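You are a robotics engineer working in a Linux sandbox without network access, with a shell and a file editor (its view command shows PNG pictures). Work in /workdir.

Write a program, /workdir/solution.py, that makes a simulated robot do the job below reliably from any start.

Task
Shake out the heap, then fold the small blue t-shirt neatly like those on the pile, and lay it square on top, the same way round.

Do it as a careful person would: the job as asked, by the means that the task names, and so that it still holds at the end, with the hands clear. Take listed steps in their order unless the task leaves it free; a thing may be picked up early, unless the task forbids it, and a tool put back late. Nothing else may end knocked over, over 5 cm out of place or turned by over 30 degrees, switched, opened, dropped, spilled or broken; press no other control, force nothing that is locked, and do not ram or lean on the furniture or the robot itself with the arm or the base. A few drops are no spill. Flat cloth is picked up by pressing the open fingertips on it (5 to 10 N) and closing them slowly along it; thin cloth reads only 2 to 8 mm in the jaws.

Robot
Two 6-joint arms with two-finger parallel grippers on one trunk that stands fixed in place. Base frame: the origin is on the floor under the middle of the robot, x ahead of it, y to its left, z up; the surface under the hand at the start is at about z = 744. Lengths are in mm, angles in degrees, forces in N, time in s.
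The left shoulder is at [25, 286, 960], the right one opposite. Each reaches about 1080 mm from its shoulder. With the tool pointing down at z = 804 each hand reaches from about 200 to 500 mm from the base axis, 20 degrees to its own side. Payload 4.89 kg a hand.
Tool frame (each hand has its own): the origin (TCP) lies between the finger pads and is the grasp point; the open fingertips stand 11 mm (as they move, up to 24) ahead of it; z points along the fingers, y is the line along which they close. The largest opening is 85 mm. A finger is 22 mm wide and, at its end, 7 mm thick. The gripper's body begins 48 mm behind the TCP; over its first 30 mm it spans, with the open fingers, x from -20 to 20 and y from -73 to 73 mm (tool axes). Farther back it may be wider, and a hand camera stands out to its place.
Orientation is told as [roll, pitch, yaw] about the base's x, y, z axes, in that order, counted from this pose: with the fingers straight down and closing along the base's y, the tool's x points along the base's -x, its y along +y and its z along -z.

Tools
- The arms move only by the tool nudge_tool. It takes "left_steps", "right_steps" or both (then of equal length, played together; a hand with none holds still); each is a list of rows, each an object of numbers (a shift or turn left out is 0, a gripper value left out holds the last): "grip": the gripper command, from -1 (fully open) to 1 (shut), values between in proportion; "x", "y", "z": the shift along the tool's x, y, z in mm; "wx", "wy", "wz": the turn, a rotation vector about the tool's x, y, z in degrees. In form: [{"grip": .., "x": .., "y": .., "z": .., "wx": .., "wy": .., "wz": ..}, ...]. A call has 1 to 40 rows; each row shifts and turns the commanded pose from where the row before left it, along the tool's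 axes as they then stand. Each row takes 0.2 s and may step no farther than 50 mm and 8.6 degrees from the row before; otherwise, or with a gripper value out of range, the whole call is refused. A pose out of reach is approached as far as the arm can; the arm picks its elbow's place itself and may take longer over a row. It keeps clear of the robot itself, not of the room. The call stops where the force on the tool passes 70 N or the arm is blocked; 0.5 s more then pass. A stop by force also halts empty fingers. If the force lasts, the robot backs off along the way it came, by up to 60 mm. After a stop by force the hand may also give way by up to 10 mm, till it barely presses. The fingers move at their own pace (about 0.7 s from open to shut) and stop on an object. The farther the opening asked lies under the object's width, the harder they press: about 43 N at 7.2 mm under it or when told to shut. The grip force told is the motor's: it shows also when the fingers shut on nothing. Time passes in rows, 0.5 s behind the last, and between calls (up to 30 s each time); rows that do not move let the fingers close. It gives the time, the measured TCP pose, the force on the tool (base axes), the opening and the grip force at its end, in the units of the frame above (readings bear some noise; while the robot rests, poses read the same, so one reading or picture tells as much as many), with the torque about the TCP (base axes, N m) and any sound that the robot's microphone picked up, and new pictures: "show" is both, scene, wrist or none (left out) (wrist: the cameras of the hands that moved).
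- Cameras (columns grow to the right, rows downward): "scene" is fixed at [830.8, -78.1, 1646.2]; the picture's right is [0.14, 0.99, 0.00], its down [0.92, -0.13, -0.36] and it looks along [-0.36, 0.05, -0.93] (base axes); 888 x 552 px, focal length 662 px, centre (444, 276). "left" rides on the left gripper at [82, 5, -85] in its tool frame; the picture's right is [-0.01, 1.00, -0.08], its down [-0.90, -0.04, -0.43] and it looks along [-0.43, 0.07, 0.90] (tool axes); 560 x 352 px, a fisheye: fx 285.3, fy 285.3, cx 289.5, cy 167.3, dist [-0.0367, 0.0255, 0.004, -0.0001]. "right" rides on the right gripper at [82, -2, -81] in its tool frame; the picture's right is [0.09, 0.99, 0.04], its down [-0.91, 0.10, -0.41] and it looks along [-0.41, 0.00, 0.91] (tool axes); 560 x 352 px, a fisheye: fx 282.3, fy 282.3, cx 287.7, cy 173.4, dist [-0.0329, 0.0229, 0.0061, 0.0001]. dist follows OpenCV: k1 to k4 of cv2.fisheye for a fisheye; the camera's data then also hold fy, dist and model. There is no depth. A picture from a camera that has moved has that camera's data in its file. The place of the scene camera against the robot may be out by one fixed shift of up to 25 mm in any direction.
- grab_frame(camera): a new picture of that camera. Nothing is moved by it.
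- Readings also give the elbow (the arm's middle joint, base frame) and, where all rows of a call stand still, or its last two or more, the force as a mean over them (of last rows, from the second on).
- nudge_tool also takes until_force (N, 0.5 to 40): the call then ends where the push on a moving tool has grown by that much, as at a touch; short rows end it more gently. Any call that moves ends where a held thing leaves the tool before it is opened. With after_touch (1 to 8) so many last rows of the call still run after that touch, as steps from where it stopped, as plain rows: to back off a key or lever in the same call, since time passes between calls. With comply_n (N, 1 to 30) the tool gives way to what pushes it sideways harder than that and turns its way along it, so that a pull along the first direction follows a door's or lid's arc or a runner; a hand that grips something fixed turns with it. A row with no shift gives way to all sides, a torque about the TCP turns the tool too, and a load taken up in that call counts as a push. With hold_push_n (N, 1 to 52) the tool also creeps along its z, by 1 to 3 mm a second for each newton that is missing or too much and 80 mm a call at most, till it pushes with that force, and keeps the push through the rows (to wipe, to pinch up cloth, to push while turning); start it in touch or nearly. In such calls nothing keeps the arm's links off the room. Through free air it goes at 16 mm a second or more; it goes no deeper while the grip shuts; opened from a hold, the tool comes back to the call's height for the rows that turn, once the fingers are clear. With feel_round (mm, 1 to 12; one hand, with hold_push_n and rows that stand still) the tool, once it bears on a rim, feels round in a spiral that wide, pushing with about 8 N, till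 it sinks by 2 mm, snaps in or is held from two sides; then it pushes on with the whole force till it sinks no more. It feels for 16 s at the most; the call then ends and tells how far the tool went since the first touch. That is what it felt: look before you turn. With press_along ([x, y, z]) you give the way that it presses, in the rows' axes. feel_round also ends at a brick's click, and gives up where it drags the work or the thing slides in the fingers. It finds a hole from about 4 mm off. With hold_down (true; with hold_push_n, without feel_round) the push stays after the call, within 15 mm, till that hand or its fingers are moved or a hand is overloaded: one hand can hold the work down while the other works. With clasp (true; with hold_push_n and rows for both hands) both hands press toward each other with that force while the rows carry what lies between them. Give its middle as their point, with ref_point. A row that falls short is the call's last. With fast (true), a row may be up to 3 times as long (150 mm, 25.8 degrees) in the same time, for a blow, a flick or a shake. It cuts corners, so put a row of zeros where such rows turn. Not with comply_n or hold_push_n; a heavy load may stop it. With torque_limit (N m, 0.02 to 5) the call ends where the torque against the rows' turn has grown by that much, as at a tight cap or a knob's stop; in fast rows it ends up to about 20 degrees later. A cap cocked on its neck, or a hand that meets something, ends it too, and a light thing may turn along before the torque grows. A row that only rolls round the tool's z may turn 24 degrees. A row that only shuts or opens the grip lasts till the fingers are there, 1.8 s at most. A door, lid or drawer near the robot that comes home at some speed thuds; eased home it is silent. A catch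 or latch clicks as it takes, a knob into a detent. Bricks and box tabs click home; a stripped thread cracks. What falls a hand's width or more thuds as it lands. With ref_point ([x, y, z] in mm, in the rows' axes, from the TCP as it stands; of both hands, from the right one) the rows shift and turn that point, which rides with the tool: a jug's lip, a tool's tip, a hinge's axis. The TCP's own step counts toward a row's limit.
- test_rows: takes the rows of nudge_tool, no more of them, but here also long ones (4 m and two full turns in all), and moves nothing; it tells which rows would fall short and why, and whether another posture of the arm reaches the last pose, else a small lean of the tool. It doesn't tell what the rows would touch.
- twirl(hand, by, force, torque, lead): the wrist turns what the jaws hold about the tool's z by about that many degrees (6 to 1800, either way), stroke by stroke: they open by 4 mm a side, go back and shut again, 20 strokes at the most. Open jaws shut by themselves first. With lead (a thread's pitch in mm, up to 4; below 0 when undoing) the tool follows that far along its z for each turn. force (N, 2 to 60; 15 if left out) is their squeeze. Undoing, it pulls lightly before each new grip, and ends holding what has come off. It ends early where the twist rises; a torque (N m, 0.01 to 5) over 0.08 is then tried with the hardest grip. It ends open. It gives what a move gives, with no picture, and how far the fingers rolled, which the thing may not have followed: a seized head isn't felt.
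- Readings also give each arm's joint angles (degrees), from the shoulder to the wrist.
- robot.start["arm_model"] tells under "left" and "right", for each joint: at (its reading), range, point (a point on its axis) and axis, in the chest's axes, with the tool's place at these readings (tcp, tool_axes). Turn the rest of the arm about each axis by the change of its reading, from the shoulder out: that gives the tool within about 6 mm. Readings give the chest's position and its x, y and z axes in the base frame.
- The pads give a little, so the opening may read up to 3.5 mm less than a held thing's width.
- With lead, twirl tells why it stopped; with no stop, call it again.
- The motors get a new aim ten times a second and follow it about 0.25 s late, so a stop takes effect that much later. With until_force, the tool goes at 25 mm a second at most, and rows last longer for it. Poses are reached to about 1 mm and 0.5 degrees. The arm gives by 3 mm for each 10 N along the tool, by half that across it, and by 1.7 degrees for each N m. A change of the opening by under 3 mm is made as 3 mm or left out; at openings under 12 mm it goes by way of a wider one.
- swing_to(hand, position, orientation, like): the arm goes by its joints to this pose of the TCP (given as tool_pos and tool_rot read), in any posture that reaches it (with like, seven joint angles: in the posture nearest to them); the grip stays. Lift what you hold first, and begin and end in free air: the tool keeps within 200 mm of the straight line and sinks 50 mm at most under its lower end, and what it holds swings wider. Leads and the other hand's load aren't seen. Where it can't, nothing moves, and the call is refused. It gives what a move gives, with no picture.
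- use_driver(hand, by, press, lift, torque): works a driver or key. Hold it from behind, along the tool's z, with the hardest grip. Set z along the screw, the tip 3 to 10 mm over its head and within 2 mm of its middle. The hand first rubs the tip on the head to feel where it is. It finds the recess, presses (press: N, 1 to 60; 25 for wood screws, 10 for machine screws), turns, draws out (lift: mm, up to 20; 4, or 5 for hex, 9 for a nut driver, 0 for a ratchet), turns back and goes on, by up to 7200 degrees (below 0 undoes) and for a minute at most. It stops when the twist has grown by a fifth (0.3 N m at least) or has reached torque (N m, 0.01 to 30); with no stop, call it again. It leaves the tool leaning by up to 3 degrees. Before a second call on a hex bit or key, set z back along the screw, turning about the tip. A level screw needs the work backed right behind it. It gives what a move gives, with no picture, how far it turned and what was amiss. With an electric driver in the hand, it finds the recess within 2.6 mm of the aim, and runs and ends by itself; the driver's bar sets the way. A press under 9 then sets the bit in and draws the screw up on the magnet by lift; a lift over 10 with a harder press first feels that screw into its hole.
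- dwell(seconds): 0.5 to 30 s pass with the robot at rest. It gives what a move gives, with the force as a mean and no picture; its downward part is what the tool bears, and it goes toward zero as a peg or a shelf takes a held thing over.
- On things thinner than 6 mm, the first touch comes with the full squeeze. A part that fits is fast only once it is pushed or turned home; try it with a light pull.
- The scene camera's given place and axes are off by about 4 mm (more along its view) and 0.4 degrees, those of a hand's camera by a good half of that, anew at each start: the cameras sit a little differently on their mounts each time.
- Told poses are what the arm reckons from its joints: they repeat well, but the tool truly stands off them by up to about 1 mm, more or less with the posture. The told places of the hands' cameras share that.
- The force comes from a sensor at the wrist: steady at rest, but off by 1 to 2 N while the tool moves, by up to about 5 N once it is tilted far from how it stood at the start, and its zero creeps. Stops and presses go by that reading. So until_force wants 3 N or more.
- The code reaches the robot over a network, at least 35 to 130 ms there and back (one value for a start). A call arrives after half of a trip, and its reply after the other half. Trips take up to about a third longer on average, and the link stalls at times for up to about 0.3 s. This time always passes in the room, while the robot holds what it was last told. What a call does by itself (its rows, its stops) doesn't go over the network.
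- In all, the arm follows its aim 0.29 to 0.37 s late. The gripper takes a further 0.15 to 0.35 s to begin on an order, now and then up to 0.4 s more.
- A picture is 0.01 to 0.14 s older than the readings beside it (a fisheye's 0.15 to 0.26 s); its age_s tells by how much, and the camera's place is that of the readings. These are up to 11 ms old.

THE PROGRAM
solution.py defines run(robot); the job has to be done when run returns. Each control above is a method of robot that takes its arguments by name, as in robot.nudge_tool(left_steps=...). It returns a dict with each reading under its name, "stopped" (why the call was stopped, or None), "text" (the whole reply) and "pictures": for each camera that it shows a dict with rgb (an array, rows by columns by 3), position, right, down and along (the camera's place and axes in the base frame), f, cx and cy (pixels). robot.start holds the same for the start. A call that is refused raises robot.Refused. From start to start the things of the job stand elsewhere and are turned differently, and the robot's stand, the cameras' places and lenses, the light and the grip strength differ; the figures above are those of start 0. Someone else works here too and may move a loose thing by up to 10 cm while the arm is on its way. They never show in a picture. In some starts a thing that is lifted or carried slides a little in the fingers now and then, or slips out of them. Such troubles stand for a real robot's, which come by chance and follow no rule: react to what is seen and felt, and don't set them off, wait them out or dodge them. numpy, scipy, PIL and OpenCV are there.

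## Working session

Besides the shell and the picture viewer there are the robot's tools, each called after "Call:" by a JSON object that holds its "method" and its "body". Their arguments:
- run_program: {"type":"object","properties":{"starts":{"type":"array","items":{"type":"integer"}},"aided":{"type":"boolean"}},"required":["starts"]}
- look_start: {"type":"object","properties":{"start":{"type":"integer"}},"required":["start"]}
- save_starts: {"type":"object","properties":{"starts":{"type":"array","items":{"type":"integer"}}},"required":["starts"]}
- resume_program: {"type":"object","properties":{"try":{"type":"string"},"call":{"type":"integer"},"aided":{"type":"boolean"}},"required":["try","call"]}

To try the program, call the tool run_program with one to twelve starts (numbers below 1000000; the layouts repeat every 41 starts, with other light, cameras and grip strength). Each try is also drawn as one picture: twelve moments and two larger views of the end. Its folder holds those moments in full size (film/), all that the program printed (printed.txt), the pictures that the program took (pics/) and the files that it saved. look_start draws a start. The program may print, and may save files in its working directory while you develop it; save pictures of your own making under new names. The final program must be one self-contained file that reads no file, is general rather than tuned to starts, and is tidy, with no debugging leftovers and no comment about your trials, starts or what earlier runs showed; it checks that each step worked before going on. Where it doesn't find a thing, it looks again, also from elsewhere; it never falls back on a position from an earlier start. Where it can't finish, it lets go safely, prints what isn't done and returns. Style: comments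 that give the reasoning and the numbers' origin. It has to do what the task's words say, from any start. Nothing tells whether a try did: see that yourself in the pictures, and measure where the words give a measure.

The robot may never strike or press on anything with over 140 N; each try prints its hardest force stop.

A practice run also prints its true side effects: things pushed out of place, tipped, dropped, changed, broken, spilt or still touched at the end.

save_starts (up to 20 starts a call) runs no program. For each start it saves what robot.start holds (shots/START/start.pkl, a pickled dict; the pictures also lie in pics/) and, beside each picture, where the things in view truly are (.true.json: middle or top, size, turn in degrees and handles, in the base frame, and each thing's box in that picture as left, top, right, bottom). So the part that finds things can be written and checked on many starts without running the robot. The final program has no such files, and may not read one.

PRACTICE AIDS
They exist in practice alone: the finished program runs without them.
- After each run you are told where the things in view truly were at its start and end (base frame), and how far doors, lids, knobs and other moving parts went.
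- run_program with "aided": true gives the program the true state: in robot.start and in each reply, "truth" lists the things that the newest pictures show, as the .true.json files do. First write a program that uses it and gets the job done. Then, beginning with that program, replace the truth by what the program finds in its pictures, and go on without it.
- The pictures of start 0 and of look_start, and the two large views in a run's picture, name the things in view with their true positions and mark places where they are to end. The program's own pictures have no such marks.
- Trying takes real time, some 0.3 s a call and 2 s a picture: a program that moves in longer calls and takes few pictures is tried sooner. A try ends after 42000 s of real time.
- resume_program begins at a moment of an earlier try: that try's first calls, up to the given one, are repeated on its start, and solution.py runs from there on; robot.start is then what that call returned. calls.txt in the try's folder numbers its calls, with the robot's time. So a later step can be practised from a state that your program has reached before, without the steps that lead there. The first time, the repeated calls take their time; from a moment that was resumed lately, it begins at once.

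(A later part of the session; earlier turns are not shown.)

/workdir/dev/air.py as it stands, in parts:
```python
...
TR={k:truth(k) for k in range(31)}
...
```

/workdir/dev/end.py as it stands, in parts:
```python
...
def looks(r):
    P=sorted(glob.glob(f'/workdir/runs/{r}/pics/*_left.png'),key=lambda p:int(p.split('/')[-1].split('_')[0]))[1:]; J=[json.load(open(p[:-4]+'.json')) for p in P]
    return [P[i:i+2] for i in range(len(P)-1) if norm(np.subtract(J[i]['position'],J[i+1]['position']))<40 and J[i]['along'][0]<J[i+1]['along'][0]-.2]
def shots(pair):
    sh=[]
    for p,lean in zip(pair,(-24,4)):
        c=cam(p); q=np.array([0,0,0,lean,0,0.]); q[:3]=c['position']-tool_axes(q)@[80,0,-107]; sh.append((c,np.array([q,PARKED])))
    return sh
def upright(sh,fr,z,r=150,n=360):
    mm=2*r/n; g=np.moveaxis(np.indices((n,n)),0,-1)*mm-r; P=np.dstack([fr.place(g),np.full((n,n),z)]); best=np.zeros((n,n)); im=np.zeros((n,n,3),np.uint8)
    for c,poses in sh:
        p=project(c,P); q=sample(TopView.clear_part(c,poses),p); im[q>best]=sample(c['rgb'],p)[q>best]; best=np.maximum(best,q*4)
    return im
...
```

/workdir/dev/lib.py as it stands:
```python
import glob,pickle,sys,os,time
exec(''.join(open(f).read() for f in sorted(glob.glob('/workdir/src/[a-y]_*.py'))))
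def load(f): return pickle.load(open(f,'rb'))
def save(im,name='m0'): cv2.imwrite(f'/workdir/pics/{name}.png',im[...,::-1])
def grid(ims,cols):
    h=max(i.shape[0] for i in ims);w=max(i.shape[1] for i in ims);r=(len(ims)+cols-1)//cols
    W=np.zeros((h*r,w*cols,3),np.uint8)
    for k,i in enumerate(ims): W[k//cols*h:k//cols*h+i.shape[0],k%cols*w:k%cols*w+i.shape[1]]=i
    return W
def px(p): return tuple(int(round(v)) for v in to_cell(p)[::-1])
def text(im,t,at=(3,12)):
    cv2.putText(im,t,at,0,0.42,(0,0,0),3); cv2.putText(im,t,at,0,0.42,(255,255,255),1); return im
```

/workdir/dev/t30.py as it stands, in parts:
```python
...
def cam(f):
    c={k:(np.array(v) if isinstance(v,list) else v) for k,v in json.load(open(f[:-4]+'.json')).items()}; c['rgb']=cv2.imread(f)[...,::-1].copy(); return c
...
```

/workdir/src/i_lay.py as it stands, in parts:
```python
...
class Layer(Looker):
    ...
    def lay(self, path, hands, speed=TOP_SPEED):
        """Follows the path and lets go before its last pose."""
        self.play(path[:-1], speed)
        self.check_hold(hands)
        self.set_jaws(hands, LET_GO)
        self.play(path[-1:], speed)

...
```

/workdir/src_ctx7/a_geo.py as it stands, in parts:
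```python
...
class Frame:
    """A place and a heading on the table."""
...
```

View /workdir/pics/m0.png

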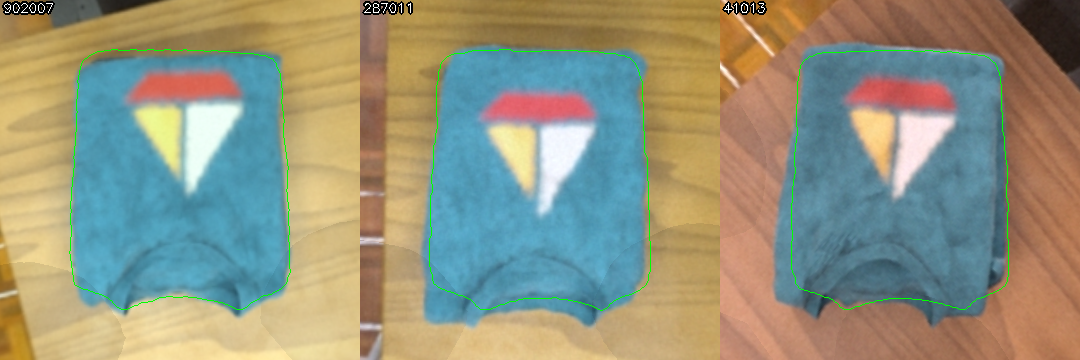

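```bash
cd /workdir; for d in runs/025_*; do f=$(ls $d/pics/*.png | tail -1); echo $d $(basename $f) $(stat -c %y $d/pics/000_left.png | cut -c12-19) $(stat -c %y $f | cut -c12-19) $(stat -c %y $d/printed.txt | cut -c12-19) "|" $(tail -3 $d/printed.txt | cut -c1-200); done; cd dev; cat > lastp.py <<'E'
from t30 import *
ims=[]
for k in (410000,123002,82004,615008,738014,533016,369019,205023,820027):
    f=sorted(glob.glob(f'../runs/025_start{k}/pics/*_left.png'))[-1]; ims.append(text(cv2.resize(cam(f)['rgb'],(448,282)),str(k)))
save(grid(ims,3))
E
python3 lastp.py
```

```text
runs/025_start123002 236_left.png 00:00:00 00:00:00 19:50:27 |
runs/025_start205023 237_right.png 00:00:00 00:00:00 19:49:11 |
runs/025_start287011 255_left.png 00:00:00 00:00:00 20:49:50 | The shirt lies folded on the pile.
runs/025_start369019 216_left.png 00:00:00 00:00:00 19:49:10 |
runs/025_start410000 241_left.png 00:00:00 00:00:00 19:53:15 |
runs/025_start41013 253_left.png 00:00:00 00:00:00 20:49:40 | The shirt lies folded on the pile.
runs/025_start533016 225_left.png 00:00:00 00:00:00 19:52:48 |
runs/025_start615008 212_left.png 00:00:00 00:00:00 20:00:57 | A step failed: stopped in row 4 (left hand): the held thing left the tool; the commanded pose is now the measured one. A step failed: the cloth is not in the jaws.
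runs/025_start738014 220_left.png 00:00:00 00:00:00 20:48:41 | A step failed: the folded shirt is not neat (front -11).
runs/025_start820027 223_left.png 00:00:00 00:00:00 20:39:48 | A step failed: the first fold is uneven (side 54).
runs/025_start82004 200_left.png 00:00:00 00:00:00 19:52:24 |
runs/025_start902007 232_left.png 00:00:00 00:00:00 20:50:42 | The shirt lies folded on the pile.
```

View /workdir/pics/m0.png

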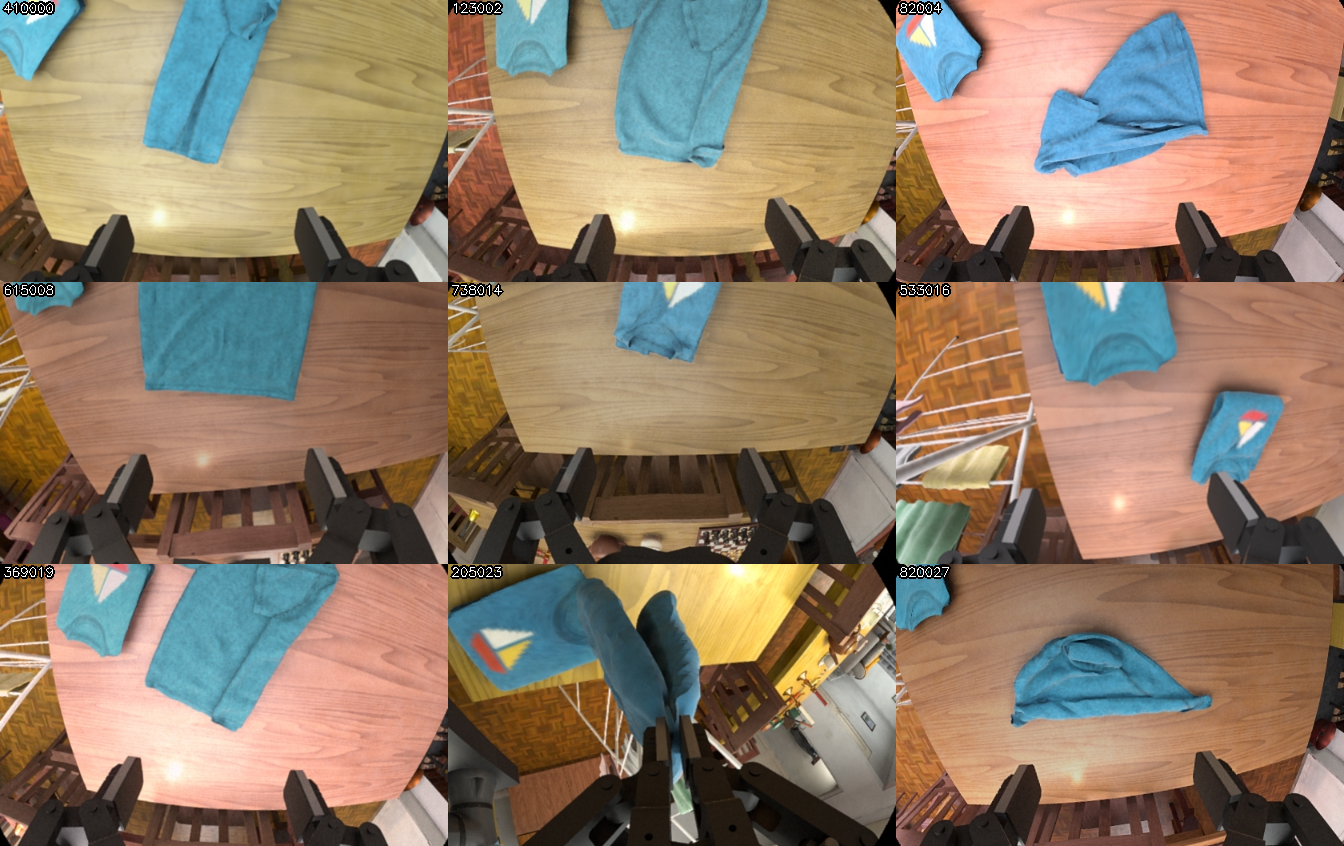

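```bash
cd /workdir/dev; cat seq.py | head -20; OMP_NUM_THREADS=1 python3 - <<'E'
from end import *
ims=[]
for r,sl in(('024_start40',slice(6,14)),('025_start820027',slice(7,15))):
    L=looks(r); t=TR[lay(r)][1]
    for i,p in list(enumerate(L))[sl]:
        ims.append(text(upright(shots(p),Frame(cam(p[0])['position'][:2]+[20,0],0),t+4,330,300),f'{r[9:]}:{i}'))
save(grid(ims,6))
E
```

```text
"""seq.py RUN:first:count ..: the looks of a clean run"""
from air import *
ims=[]; W=int(os.environ.get('S',150))
for a in sys.argv[1:]:
    r,i0,n=a.split(':'); P=sorted(glob.glob(f'/workdir/runs/{r}/pics/*_left.png'),key=lambda p:int(p.split('/')[-1].split('_')[0]))[2:]; T=TR[lay(r)][1]; J=[json.load(open(p[:-4]+'.json')) for p in P]
    pairs=[i for i in range(len(P)-1) if norm(np.subtract(J[i]['position'],J[i+1]['position']))<25 and J[i]['along'][0]<J[i+1]['along'][0]-.2]
    for j,i in list(enumerate(pairs))[int(i0):int(i0)+int(n)]:
        sh=[]
        for p,lean in zip(P[i:i+2],(-24,4)):
            c=cam(p); q=np.array([0,0,0,lean,0,0.]); q[:3]=c['position']-tool_axes(q)@[80,0,-107]; sh.append((c,np.array([q,PARKED])))
        v=TopView(sh,T+4); M=v.cloths(); e=sh[0][0]['position'][:2]; t=f'{r[9:]}:{j}'
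        if M:
            C=Cloth(v,min(M,key=lambda m:norm(v.points[m].mean(0)-e))); e=C.middle; t+=' %.1f'%C.matches(HEM)[0][0]
        a,b=to_cell(e).astype(int); im=np.pad(v.rgb,((170,170),(170,170),(0,0)))[a+15:a+325,b+15:b+325]
        ims.append(text(cv2.resize(im,(W,W),interpolation=cv2.INTER_AREA),t))
save(grid(ims,int(os.environ.get('N',11))))
```

View /workdir/pics/m0.png

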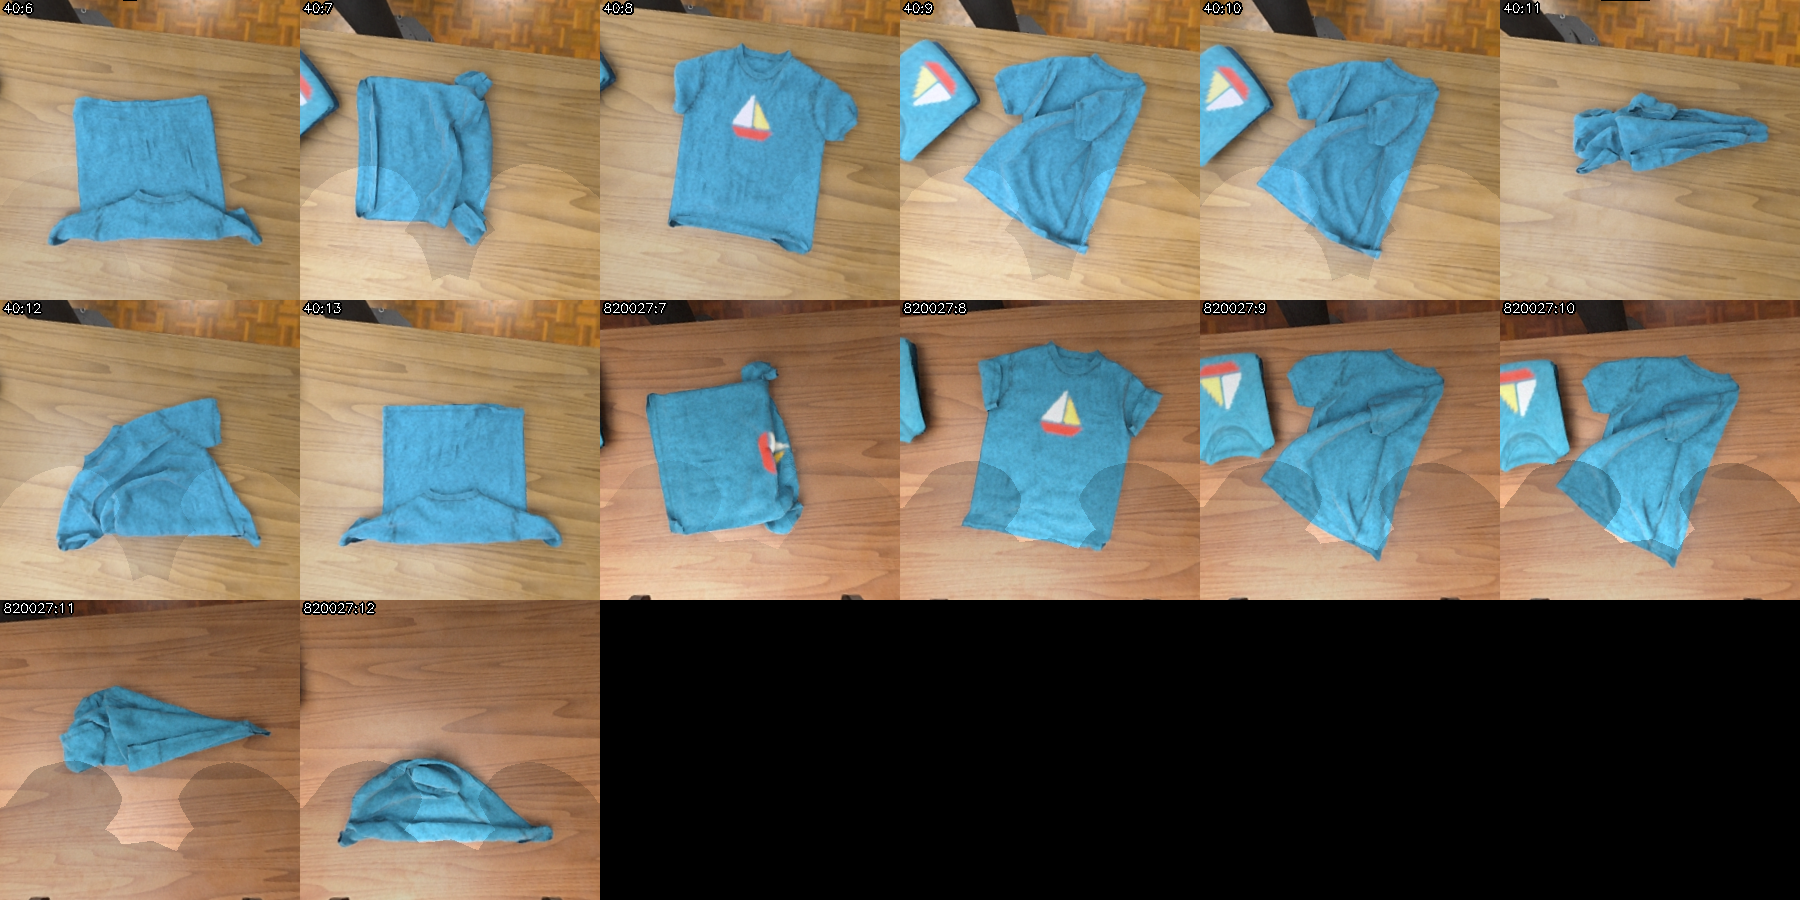

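Call:
{"method": "run_program", "body": {"starts": [4100,1232,824,6158,7394,5346,3709,2073,8227,472]}}

```text
start 4100: the program ran to its end; ended at 1107 s after 562 calls; force stops 0; side effects: none; picture: runs/026_start4100/film.png
truly, at the start (base frame, mm): small blue t-shirt middle [743.0, 37.0, 779.0], its own corners (two of the hem, then the upper outer ends) [[754.0, 80.0, 746.0], [770.0, 29.0, 746.0], [745.0, -79.0, 745.0], [689.0, 81.0, 745.0]], the middle of its top edge [741.0, 8.0, 801.0], 18% lying open; guest towel middle [453.0, -497.0, 963.0], its own corners [[451.0, -349.0, 856.0], [433.0, -636.0, 860.0], [454.0, -634.0, 861.0], [472.0, -356.0, 866.0]], 7% lying open; hand towel middle [709.0, -559.0, 943.0], its own corners [[717.0, -418.0, 816.0], [691.0, -696.0, 821.0], [702.0, -691.0, 822.0], [724.0, -423.0, 827.0]], 6% lying open; wash cloth middle [638.0, -410.0, 775.0], its own corners [[642.0, -313.0, 712.0], [613.0, -501.0, 718.0], [651.0, -501.0, 722.0], [651.0, -313.0, 728.0]], 12% lying open; face flannel middle [784.0, -650.0, 1237.0], its own corners [[791.0, -526.0, 1169.0], [759.0, -771.0, 1172.0], [787.0, -770.0, 1176.0], [802.0, -527.0, 1178.0]], 11% lying open; folded small t-shirt middle [420.0, -50.0, 774.0]
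truly, at the end (base frame, mm): small blue t-shirt middle [415.0, -44.0, 795.0], its own corners (two of the hem, then the upper outer ends) [[482.0, -126.0, 796.0], [463.0, -117.0, 802.0], [494.0, -48.0, 794.0], [366.0, -105.0, 801.0]], the middle of its top edge [468.0, -128.0, 798.0], 24% lying open; folded small t-shirt middle [417.0, -46.0, 772.0]; folded small t-shirt middle [409.0, -47.0, 753.0]
A step failed: the shirt is not square on the pile (along 20).
A step failed: stopped in row 4 (left hand): the held thing left the tool; the commanded pose is now the measured one.
A step failed: the cloth is not in the jaws.
The shirt lies folded on the pile.

start 1232: the program ran to its end; ended at 716 s after 371 calls; force stops 0; side effects: none; picture: runs/026_start1232/film.png
truly, at the start (base frame, mm): small blue t-shirt middle [730.0, -72.0, 761.0], its own corners (two of the hem, then the upper outer ends) [[680.0, -75.0, 734.0], [729.0, -108.0, 734.0], [774.0, -150.0, 750.0], [740.0, 20.0, 734.0]], the middle of its top edge [811.0, -161.0, 742.0], 22% lying open; folded small t-shirt middle [414.0, -56.0, 763.0]; guest towel middle [439.0, -517.0, 952.0], its own corners [[442.0, -369.0, 844.0], [414.0, -655.0, 849.0], [435.0, -654.0, 849.0], [462.0, -377.0, 855.0]], 7% lying open; folded small t-shirt middle [408.0, -61.0, 743.0]
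truly, at the end (base frame, mm): small blue t-shirt middle [406.0, -54.0, 787.0], its own corners (two of the hem, then the upper outer ends) [[498.0, -68.0, 778.0], [493.0, -85.0, 789.0], [426.0, -95.0, 787.0], [415.0, -113.0, 798.0]], the middle of its top edge [492.0, -91.0, 794.0], 23% lying open; folded small t-shirt middle [412.0, -55.0, 762.0]; folded small t-shirt middle [406.0, -60.0, 742.0]
The shirt lies folded on the pile.

start 824: the program ran to its end; ended at 1734 s after 885 calls; force stops 0; side effects: none; picture: runs/026_start824/film.png
truly, at the start (base frame, mm): small blue t-shirt middle [739.0, 133.0, 775.0], its own corners (two of the hem, then the upper outer ends) [[661.0, 126.0, 745.0], [732.0, 137.0, 745.0], [791.0, 36.0, 744.0], [683.0, 208.0, 744.0]], the middle of its top edge [824.0, 113.0, 748.0], 21% lying open; guest towel middle [501.0, -424.0, 962.0], its own corners [[484.0, -277.0, 854.0], [495.0, -564.0, 859.0], [516.0, -560.0, 860.0], [506.0, -282.0, 865.0]], 7% lying open; hand towel middle [762.0, -460.0, 942.0], its own corners [[756.0, -319.0, 815.0], [758.0, -598.0, 820.0], [768.0, -591.0, 821.0], [763.0, -323.0, 826.0]], 6% lying open; wash cloth middle [676.0, -319.0, 774.0], its own corners [[671.0, -222.0, 711.0], [661.0, -412.0, 717.0], [698.0, -408.0, 721.0], [679.0, -221.0, 727.0]], 12% lying open; folded small t-shirt middle [432.0, 24.0, 773.0]; folded small t-shirt middle [430.0, 16.0, 753.0]
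truly, at the end (base frame, mm): small blue t-shirt middle [435.0, 16.0, 798.0], its own corners (two of the hem, then the upper outer ends) [[495.0, 71.0, 790.0], [501.0, 34.0, 793.0], [441.0, 72.0, 792.0], [488.0, -24.0, 808.0]], the middle of its top edge [534.0, 55.0, 787.0], 25% lying open; folded small t-shirt middle [430.0, 23.0, 772.0]; folded small t-shirt middle [430.0, 15.0, 753.0]; guest towel middle [501.0, -424.0, 962.0], its own corners [[484.0, -277.0, 854.0], [495.0, -564.0, 859.0], [516.0, -560.0, 860.0], [506.0, -282.0, 865.0]], 7% lying open
A step failed: the shirt is not square on the pile (height 40).
A step failed: the folded shirt is not neat (front 31, aside -16).
A step failed: the first fold is uneven (collar -89).
The shirt lies folded on the pile.

start 6158: the program ran to its end; ended at 1395 s after 688 calls; force stops 0; side effects: none; picture: runs/026_start6158/film.png
truly, at the start (base frame, mm): small blue t-shirt middle [735.0, 168.0, 773.0], its own corners (two of the hem, then the upper outer ends) [[801.0, 134.0, 739.0], [786.0, 168.0, 739.0], [735.0, 258.0, 739.0], [813.0, 170.0, 739.0]], the middle of its top edge [685.0, 207.0, 764.0], 17% lying open; folded small t-shirt middle [417.0, 64.0, 767.0]; guest towel middle [547.0, -389.0, 957.0], its own corners [[521.0, -242.0, 849.0], [549.0, -529.0, 853.0], [570.0, -523.0, 854.0], [543.0, -246.0, 859.0]], 7% lying open; folded small t-shirt middle [411.0, 59.0, 747.0]
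truly, at the end (base frame, mm): small blue t-shirt middle [407.0, 68.0, 787.0], its own corners (two of the hem, then the upper outer ends) [[503.0, 83.0, 786.0], [514.0, 71.0, 786.0], [441.0, 109.0, 785.0], [436.0, 3.0, 789.0]], the middle of its top edge [509.0, 54.0, 793.0], 25% lying open; folded small t-shirt middle [408.0, 65.0, 765.0]; folded small t-shirt middle [404.0, 59.0, 747.0]
A step failed: the shirt is not square on the pile (along 20).
A step failed: the shirt is out of the two hands' reach.
A step failed: the shirt is out of the two hands' reach.
The shirt lies folded on the pile.

start 7394: the program ran to its end; ended at 626 s after 329 calls; force stops 0; side effects: none; picture: runs/026_start7394/film.png
truly, at the start (base frame, mm): small blue t-shirt middle [811.0, 75.0, 765.0], its own corners (two of the hem, then the upper outer ends) [[810.0, 42.0, 732.0], [806.0, 75.0, 732.0], [867.0, 147.0, 732.0], [904.0, 25.0, 737.0]], the middle of its top edge [777.0, 128.0, 764.0], 16% lying open; guest towel middle [498.0, -454.0, 950.0], its own corners [[482.0, -306.0, 842.0], [491.0, -594.0, 846.0], [512.0, -590.0, 847.0], [503.0, -312.0, 852.0]], 7% lying open; folded small t-shirt middle [469.0, -1.0, 760.0]; folded small t-shirt middle [462.0, -6.0, 740.0]; wash cloth middle [673.0, -349.0, 762.0], its own corners [[668.0, -252.0, 698.0], [658.0, -442.0, 704.0], [695.0, -438.0, 708.0], [677.0, -251.0, 714.0]], 12% lying open
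truly, at the end (base frame, mm): small blue t-shirt middle [461.0, -2.0, 785.0], its own corners (two of the hem, then the upper outer ends) [[541.0, -4.0, 784.0], [558.0, -43.0, 783.0], [490.0, 29.0, 779.0], [464.0, -67.0, 790.0]], the middle of its top edge [558.0, -30.0, 791.0], 23% lying open; folded small t-shirt middle [466.0, -1.0, 759.0]; folded small t-shirt middle [460.0, -6.0, 740.0]
A step failed: the first fold is uneven (collar -32, side 54).
The shirt lies folded on the pile.

start 5346: the program ran to its end; ended at 387 s after 215 calls; force stops 0; side effects: none; picture: runs/026_start5346/film.png
truly, at the start (base frame, mm): small blue t-shirt middle [811.0, 94.0, 774.0], its own corners (two of the hem, then the upper outer ends) [[794.0, 125.0, 736.0], [846.0, 8.0, 736.0], [806.0, 17.0, 765.0], [750.0, 33.0, 736.0]], the middle of its top edge [760.0, 105.0, 818.0], 17% lying open; folded small t-shirt middle [415.0, 15.0, 765.0]; guest towel middle [504.0, -426.0, 954.0], its own corners [[486.0, -279.0, 846.0], [499.0, -566.0, 851.0], [520.0, -562.0, 851.0], [507.0, -284.0, 856.0]], 7% lying open; folded small t-shirt middle [410.0, 8.0, 744.0]; wash cloth middle [678.0, -319.0, 766.0], its own corners [[672.0, -222.0, 702.0], [664.0, -412.0, 708.0], [701.0, -408.0, 712.0], [680.0, -221.0, 718.0]], 12% lying open
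truly, at the end (base frame, mm): small blue t-shirt middle [407.0, 15.0, 789.0], its own corners (two of the hem, then the upper outer ends) [[490.0, 46.0, 799.0], [492.0, 33.0, 789.0], [419.0, 64.0, 791.0], [453.0, -40.0, 794.0]], the middle of its top edge [512.0, 25.0, 789.0], 25% lying open; folded small t-shirt middle [414.0, 15.0, 764.0]; folded small t-shirt middle [410.0, 8.0, 744.0]; guest towel middle [504.0, -426.0, 954.0], its own corners [[486.0, -279.0, 846.0], [499.0, -566.0, 851.0], [520.0, -562.0, 851.0], [507.0, -284.0, 856.0]], 7% lying open
The shirt lies folded on the pile.

start 3709: the program ran to its end; ended at 486 s after 251 calls; force stops 0; side effects: none; picture: runs/026_start3709/film.png
truly, at the start (base frame, mm): small blue t-shirt middle [751.0, 104.0, 762.0], its own corners (two of the hem, then the upper outer ends) [[801.0, 58.0, 736.0], [775.0, 27.0, 736.0], [713.0, -22.0, 739.0], [707.0, 163.0, 735.0]], the middle of its top edge [719.0, 90.0, 771.0], 20% lying open; folded small t-shirt middle [499.0, 34.0, 764.0]; guest towel middle [527.0, -434.0, 953.0], its own corners [[511.0, -287.0, 846.0], [519.0, -574.0, 850.0], [541.0, -570.0, 851.0], [532.0, -292.0, 856.0]], 7% lying open; folded small t-shirt middle [492.0, 31.0, 744.0]
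truly, at the end (base frame, mm): small blue t-shirt middle [494.0, 39.0, 789.0], its own corners (two of the hem, then the upper outer ends) [[575.0, 21.0, 797.0], [576.0, -3.0, 786.0], [564.0, 71.0, 787.0], [494.0, -29.0, 796.0]], the middle of its top edge [589.0, 1.0, 794.0], 24% lying open; folded small t-shirt middle [492.0, 36.0, 763.0]; folded small t-shirt middle [487.0, 32.0, 744.0]
The shirt lies folded on the pile.

start 2073: the program ran to its end; ended at 979 s after 482 calls; force stops 0; side effects: none; picture: runs/026_start2073/film.png
truly, at the start (base frame, mm): small blue t-shirt middle [755.0, -29.0, 774.0], its own corners (two of the hem, then the upper outer ends) [[719.0, -93.0, 742.0], [723.0, -52.0, 743.0], [769.0, 42.0, 742.0], [819.0, -108.0, 742.0]], the middle of its top edge [767.0, 41.0, 760.0], 21% lying open; folded small t-shirt middle [383.0, -63.0, 771.0]; folded small t-shirt middle [378.0, -70.0, 751.0]; guest towel middle [452.0, -518.0, 960.0], its own corners [[455.0, -370.0, 852.0], [428.0, -656.0, 857.0], [450.0, -655.0, 858.0], [475.0, -378.0, 863.0]], 7% lying open
truly, at the end (base frame, mm): small blue t-shirt middle [376.0, -60.0, 795.0], its own corners (two of the hem, then the upper outer ends) [[463.0, -10.0, 793.0], [472.0, -75.0, 793.0], [407.0, -19.0, 793.0], [420.0, -110.0, 798.0]], the middle of its top edge [481.0, -57.0, 793.0], 24% lying open; folded small t-shirt middle [382.0, -63.0, 770.0]; folded small t-shirt middle [378.0, -70.0, 751.0]
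A step failed: stopped in row 12 (right hand): the held thing left the tool; the commanded pose is now the measured one.
A step failed: the cloth is not in the jaws.
A step failed: the folded shirt is not neat (front -9).
A step failed: stopped in row 5 (left hand): the held thing left the tool; the commanded pose is now the measured one.
A step failed: stopped in row 6 (left hand): the held thing left the tool; the commanded pose is now the measured one.
The shirt lies folded on the pile.

start 8227: the program ran to its end; ended at 763 s after 353 calls; force stops 0; side effects: none; picture: runs/026_start8227/film.png
truly, at the start (base frame, mm): small blue t-shirt middle [783.0, 12.0, 782.0], its own corners (two of the hem, then the upper outer ends) [[826.0, 7.0, 750.0], [780.0, 45.0, 750.0], [727.0, 127.0, 761.0], [875.0, 34.0, 751.0]], the middle of its top edge [733.0, 21.0, 813.0], 18% lying open; folded small t-shirt middle [442.0, -86.0, 778.0]; folded small t-shirt middle [437.0, -93.0, 758.0]; guest towel middle [583.0, -538.0, 967.0], its own corners [[558.0, -392.0, 859.0], [585.0, -679.0, 864.0], [606.0, -673.0, 865.0], [580.0, -396.0, 870.0]], 7% lying open; wash cloth middle [752.0, -424.0, 779.0], its own corners [[741.0, -327.0, 716.0], [742.0, -517.0, 722.0], [779.0, -511.0, 726.0], [750.0, -325.0, 732.0]], 12% lying open
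truly, at the end (base frame, mm): small blue t-shirt middle [434.0, -83.0, 801.0], its own corners (two of the hem, then the upper outer ends) [[530.0, -53.0, 796.0], [529.0, -66.0, 805.0], [473.0, -69.0, 793.0], [480.0, -137.0, 803.0]], the middle of its top edge [539.0, -79.0, 805.0], 24% lying open; folded small t-shirt middle [442.0, -86.0, 778.0]; folded small t-shirt middle [437.0, -93.0, 758.0]
The shirt lies folded on the pile.

start 472: the program ran to its end; ended at 371 s after 209 calls; force stops 0; side effects: none; picture: runs/026_start472/film.png
truly, at the start (base frame, mm): small blue t-shirt middle [787.0, 131.0, 765.0], its own corners (two of the hem, then the upper outer ends) [[836.0, 89.0, 758.0], [860.0, 142.0, 737.0], [730.0, 234.0, 739.0], [865.0, 108.0, 737.0]], the middle of its top edge [773.0, 126.0, 739.0], 20% lying open; hand towel middle [710.0, -384.0, 935.0], its own corners [[723.0, -244.0, 807.0], [688.0, -521.0, 813.0], [699.0, -515.0, 814.0], [729.0, -249.0, 818.0]], 6% lying open; guest towel middle [456.0, -314.0, 955.0], its own corners [[459.0, -166.0, 847.0], [431.0, -452.0, 852.0], [453.0, -451.0, 853.0], [480.0, -174.0, 858.0]], 7% lying open; face flannel middle [782.0, -477.0, 1229.0], its own corners [[793.0, -353.0, 1161.0], [753.0, -597.0, 1164.0], [781.0, -597.0, 1168.0], [804.0, -355.0, 1170.0]], 11% lying open; wash cloth middle [644.0, -233.0, 767.0], its own corners [[651.0, -136.0, 704.0], [616.0, -323.0, 710.0], [654.0, -324.0, 714.0], [660.0, -136.0, 720.0]], 12% lying open; folded small t-shirt middle [449.0, 136.0, 766.0]; folded small t-shirt middle [447.0, 128.0, 746.0]
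truly, at the end (base frame, mm): small blue t-shirt middle [440.0, 137.0, 791.0], its own corners (two of the hem, then the upper outer ends) [[498.0, 201.0, 784.0], [521.0, 177.0, 790.0], [447.0, 153.0, 790.0], [490.0, 99.0, 792.0]], the middle of its top edge [528.0, 184.0, 782.0], 23% lying open; folded small t-shirt middle [448.0, 136.0, 765.0]; folded small t-shirt middle [447.0, 128.0, 746.0]; guest towel middle [456.0, -314.0, 955.0], its own corners [[460.0, -166.0, 847.0], [432.0, -452.0, 852.0], [453.0, -451.0, 853.0], [480.0, -174.0, 858.0]], 7% lying open
The shirt lies folded on the pile.
```

```bash
cd /workdir/dev; OMP_NUM_THREADS=1 python3 end.py 026 4100 1232 824 6158 7394 5346 3709 2073 8227 472; cmp ../solution.py clean_v2.py && echo same
```

```text
4100 beyond (fold, right, collar, left) [ 1  4 -3 -5] print [ 3 -2] turn -2 tops 34 65
1232 beyond (fold, right, collar, left) [-4  0 -7 -4] print [4 0] turn -1 tops 33 64
824 beyond (fold, right, collar, left) [ -2  18  16 -10] print [16 -2] turn -7 tops 35 74
6158 beyond (fold, right, collar, left) [ 3 -1 -4  4] print [-2 -9] turn 2 tops 33 58
7394 beyond (fold, right, collar, left) [-3  1  2 -6] print [-1 -3] turn -1 tops 34 70
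5346 beyond (fold, right, collar, left) [ 2  3  6 -3] print [1 0] turn -1 tops 39 75
3709 beyond (fold, right, collar, left) [ 1 -2  2 -3] print [ 6 -3] turn 0 tops 29 65
2073 beyond (fold, right, collar, left) [-5 -3  0 -3] print [2 0] turn 0 tops 34 64
8227 beyond (fold, right, collar, left) [ 3  2 -1 -1] print [ 1 -4] turn -2 tops 39 70
472 beyond (fold, right, collar, left) [ 0 -4 -3  2] print [2 6] turn 1 tops 39 70
same
```

View /workdir/pics/m0.png

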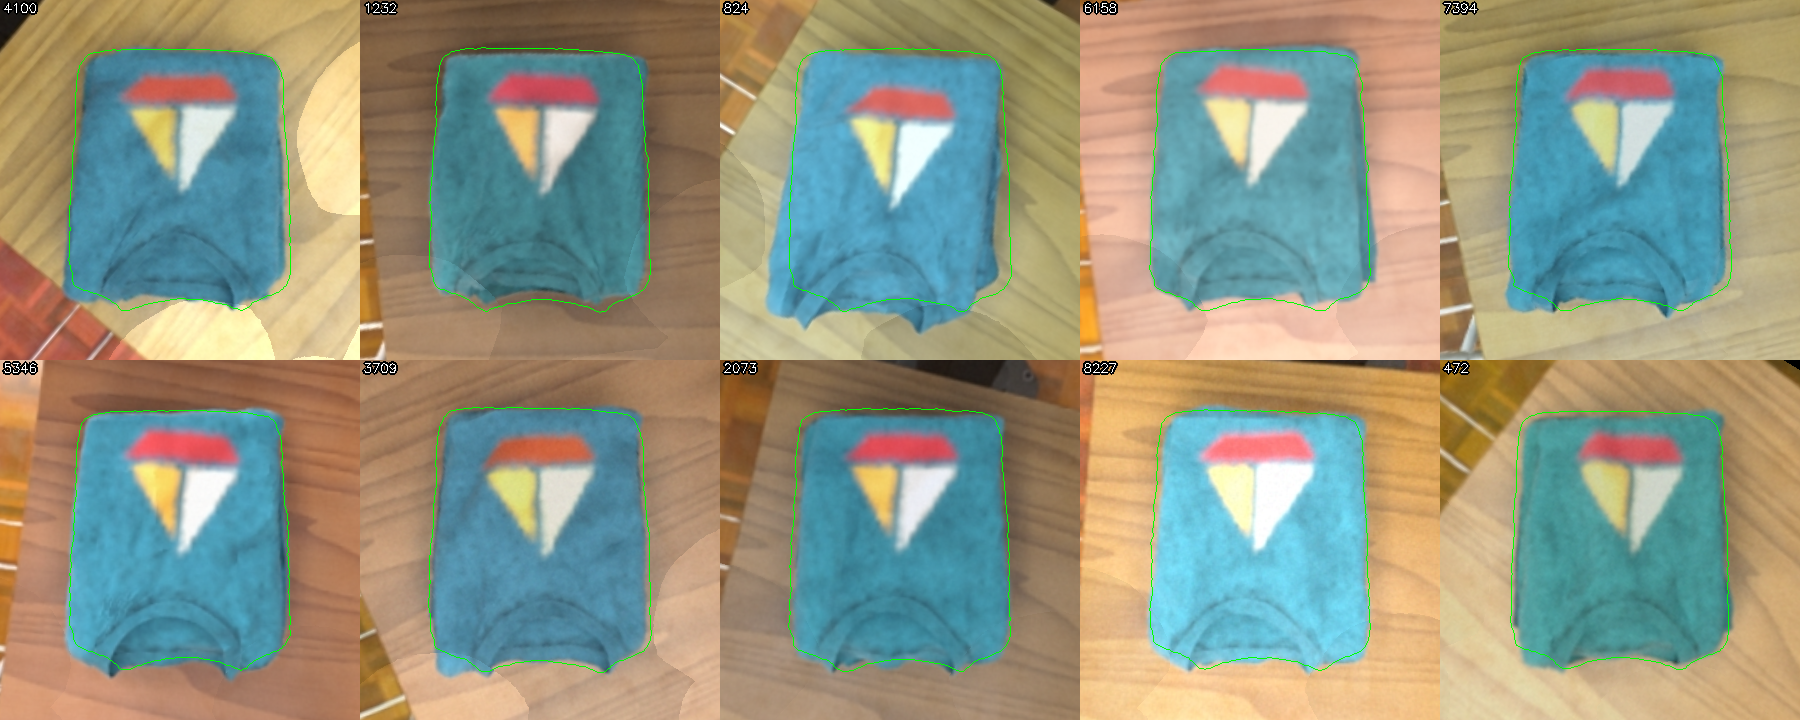

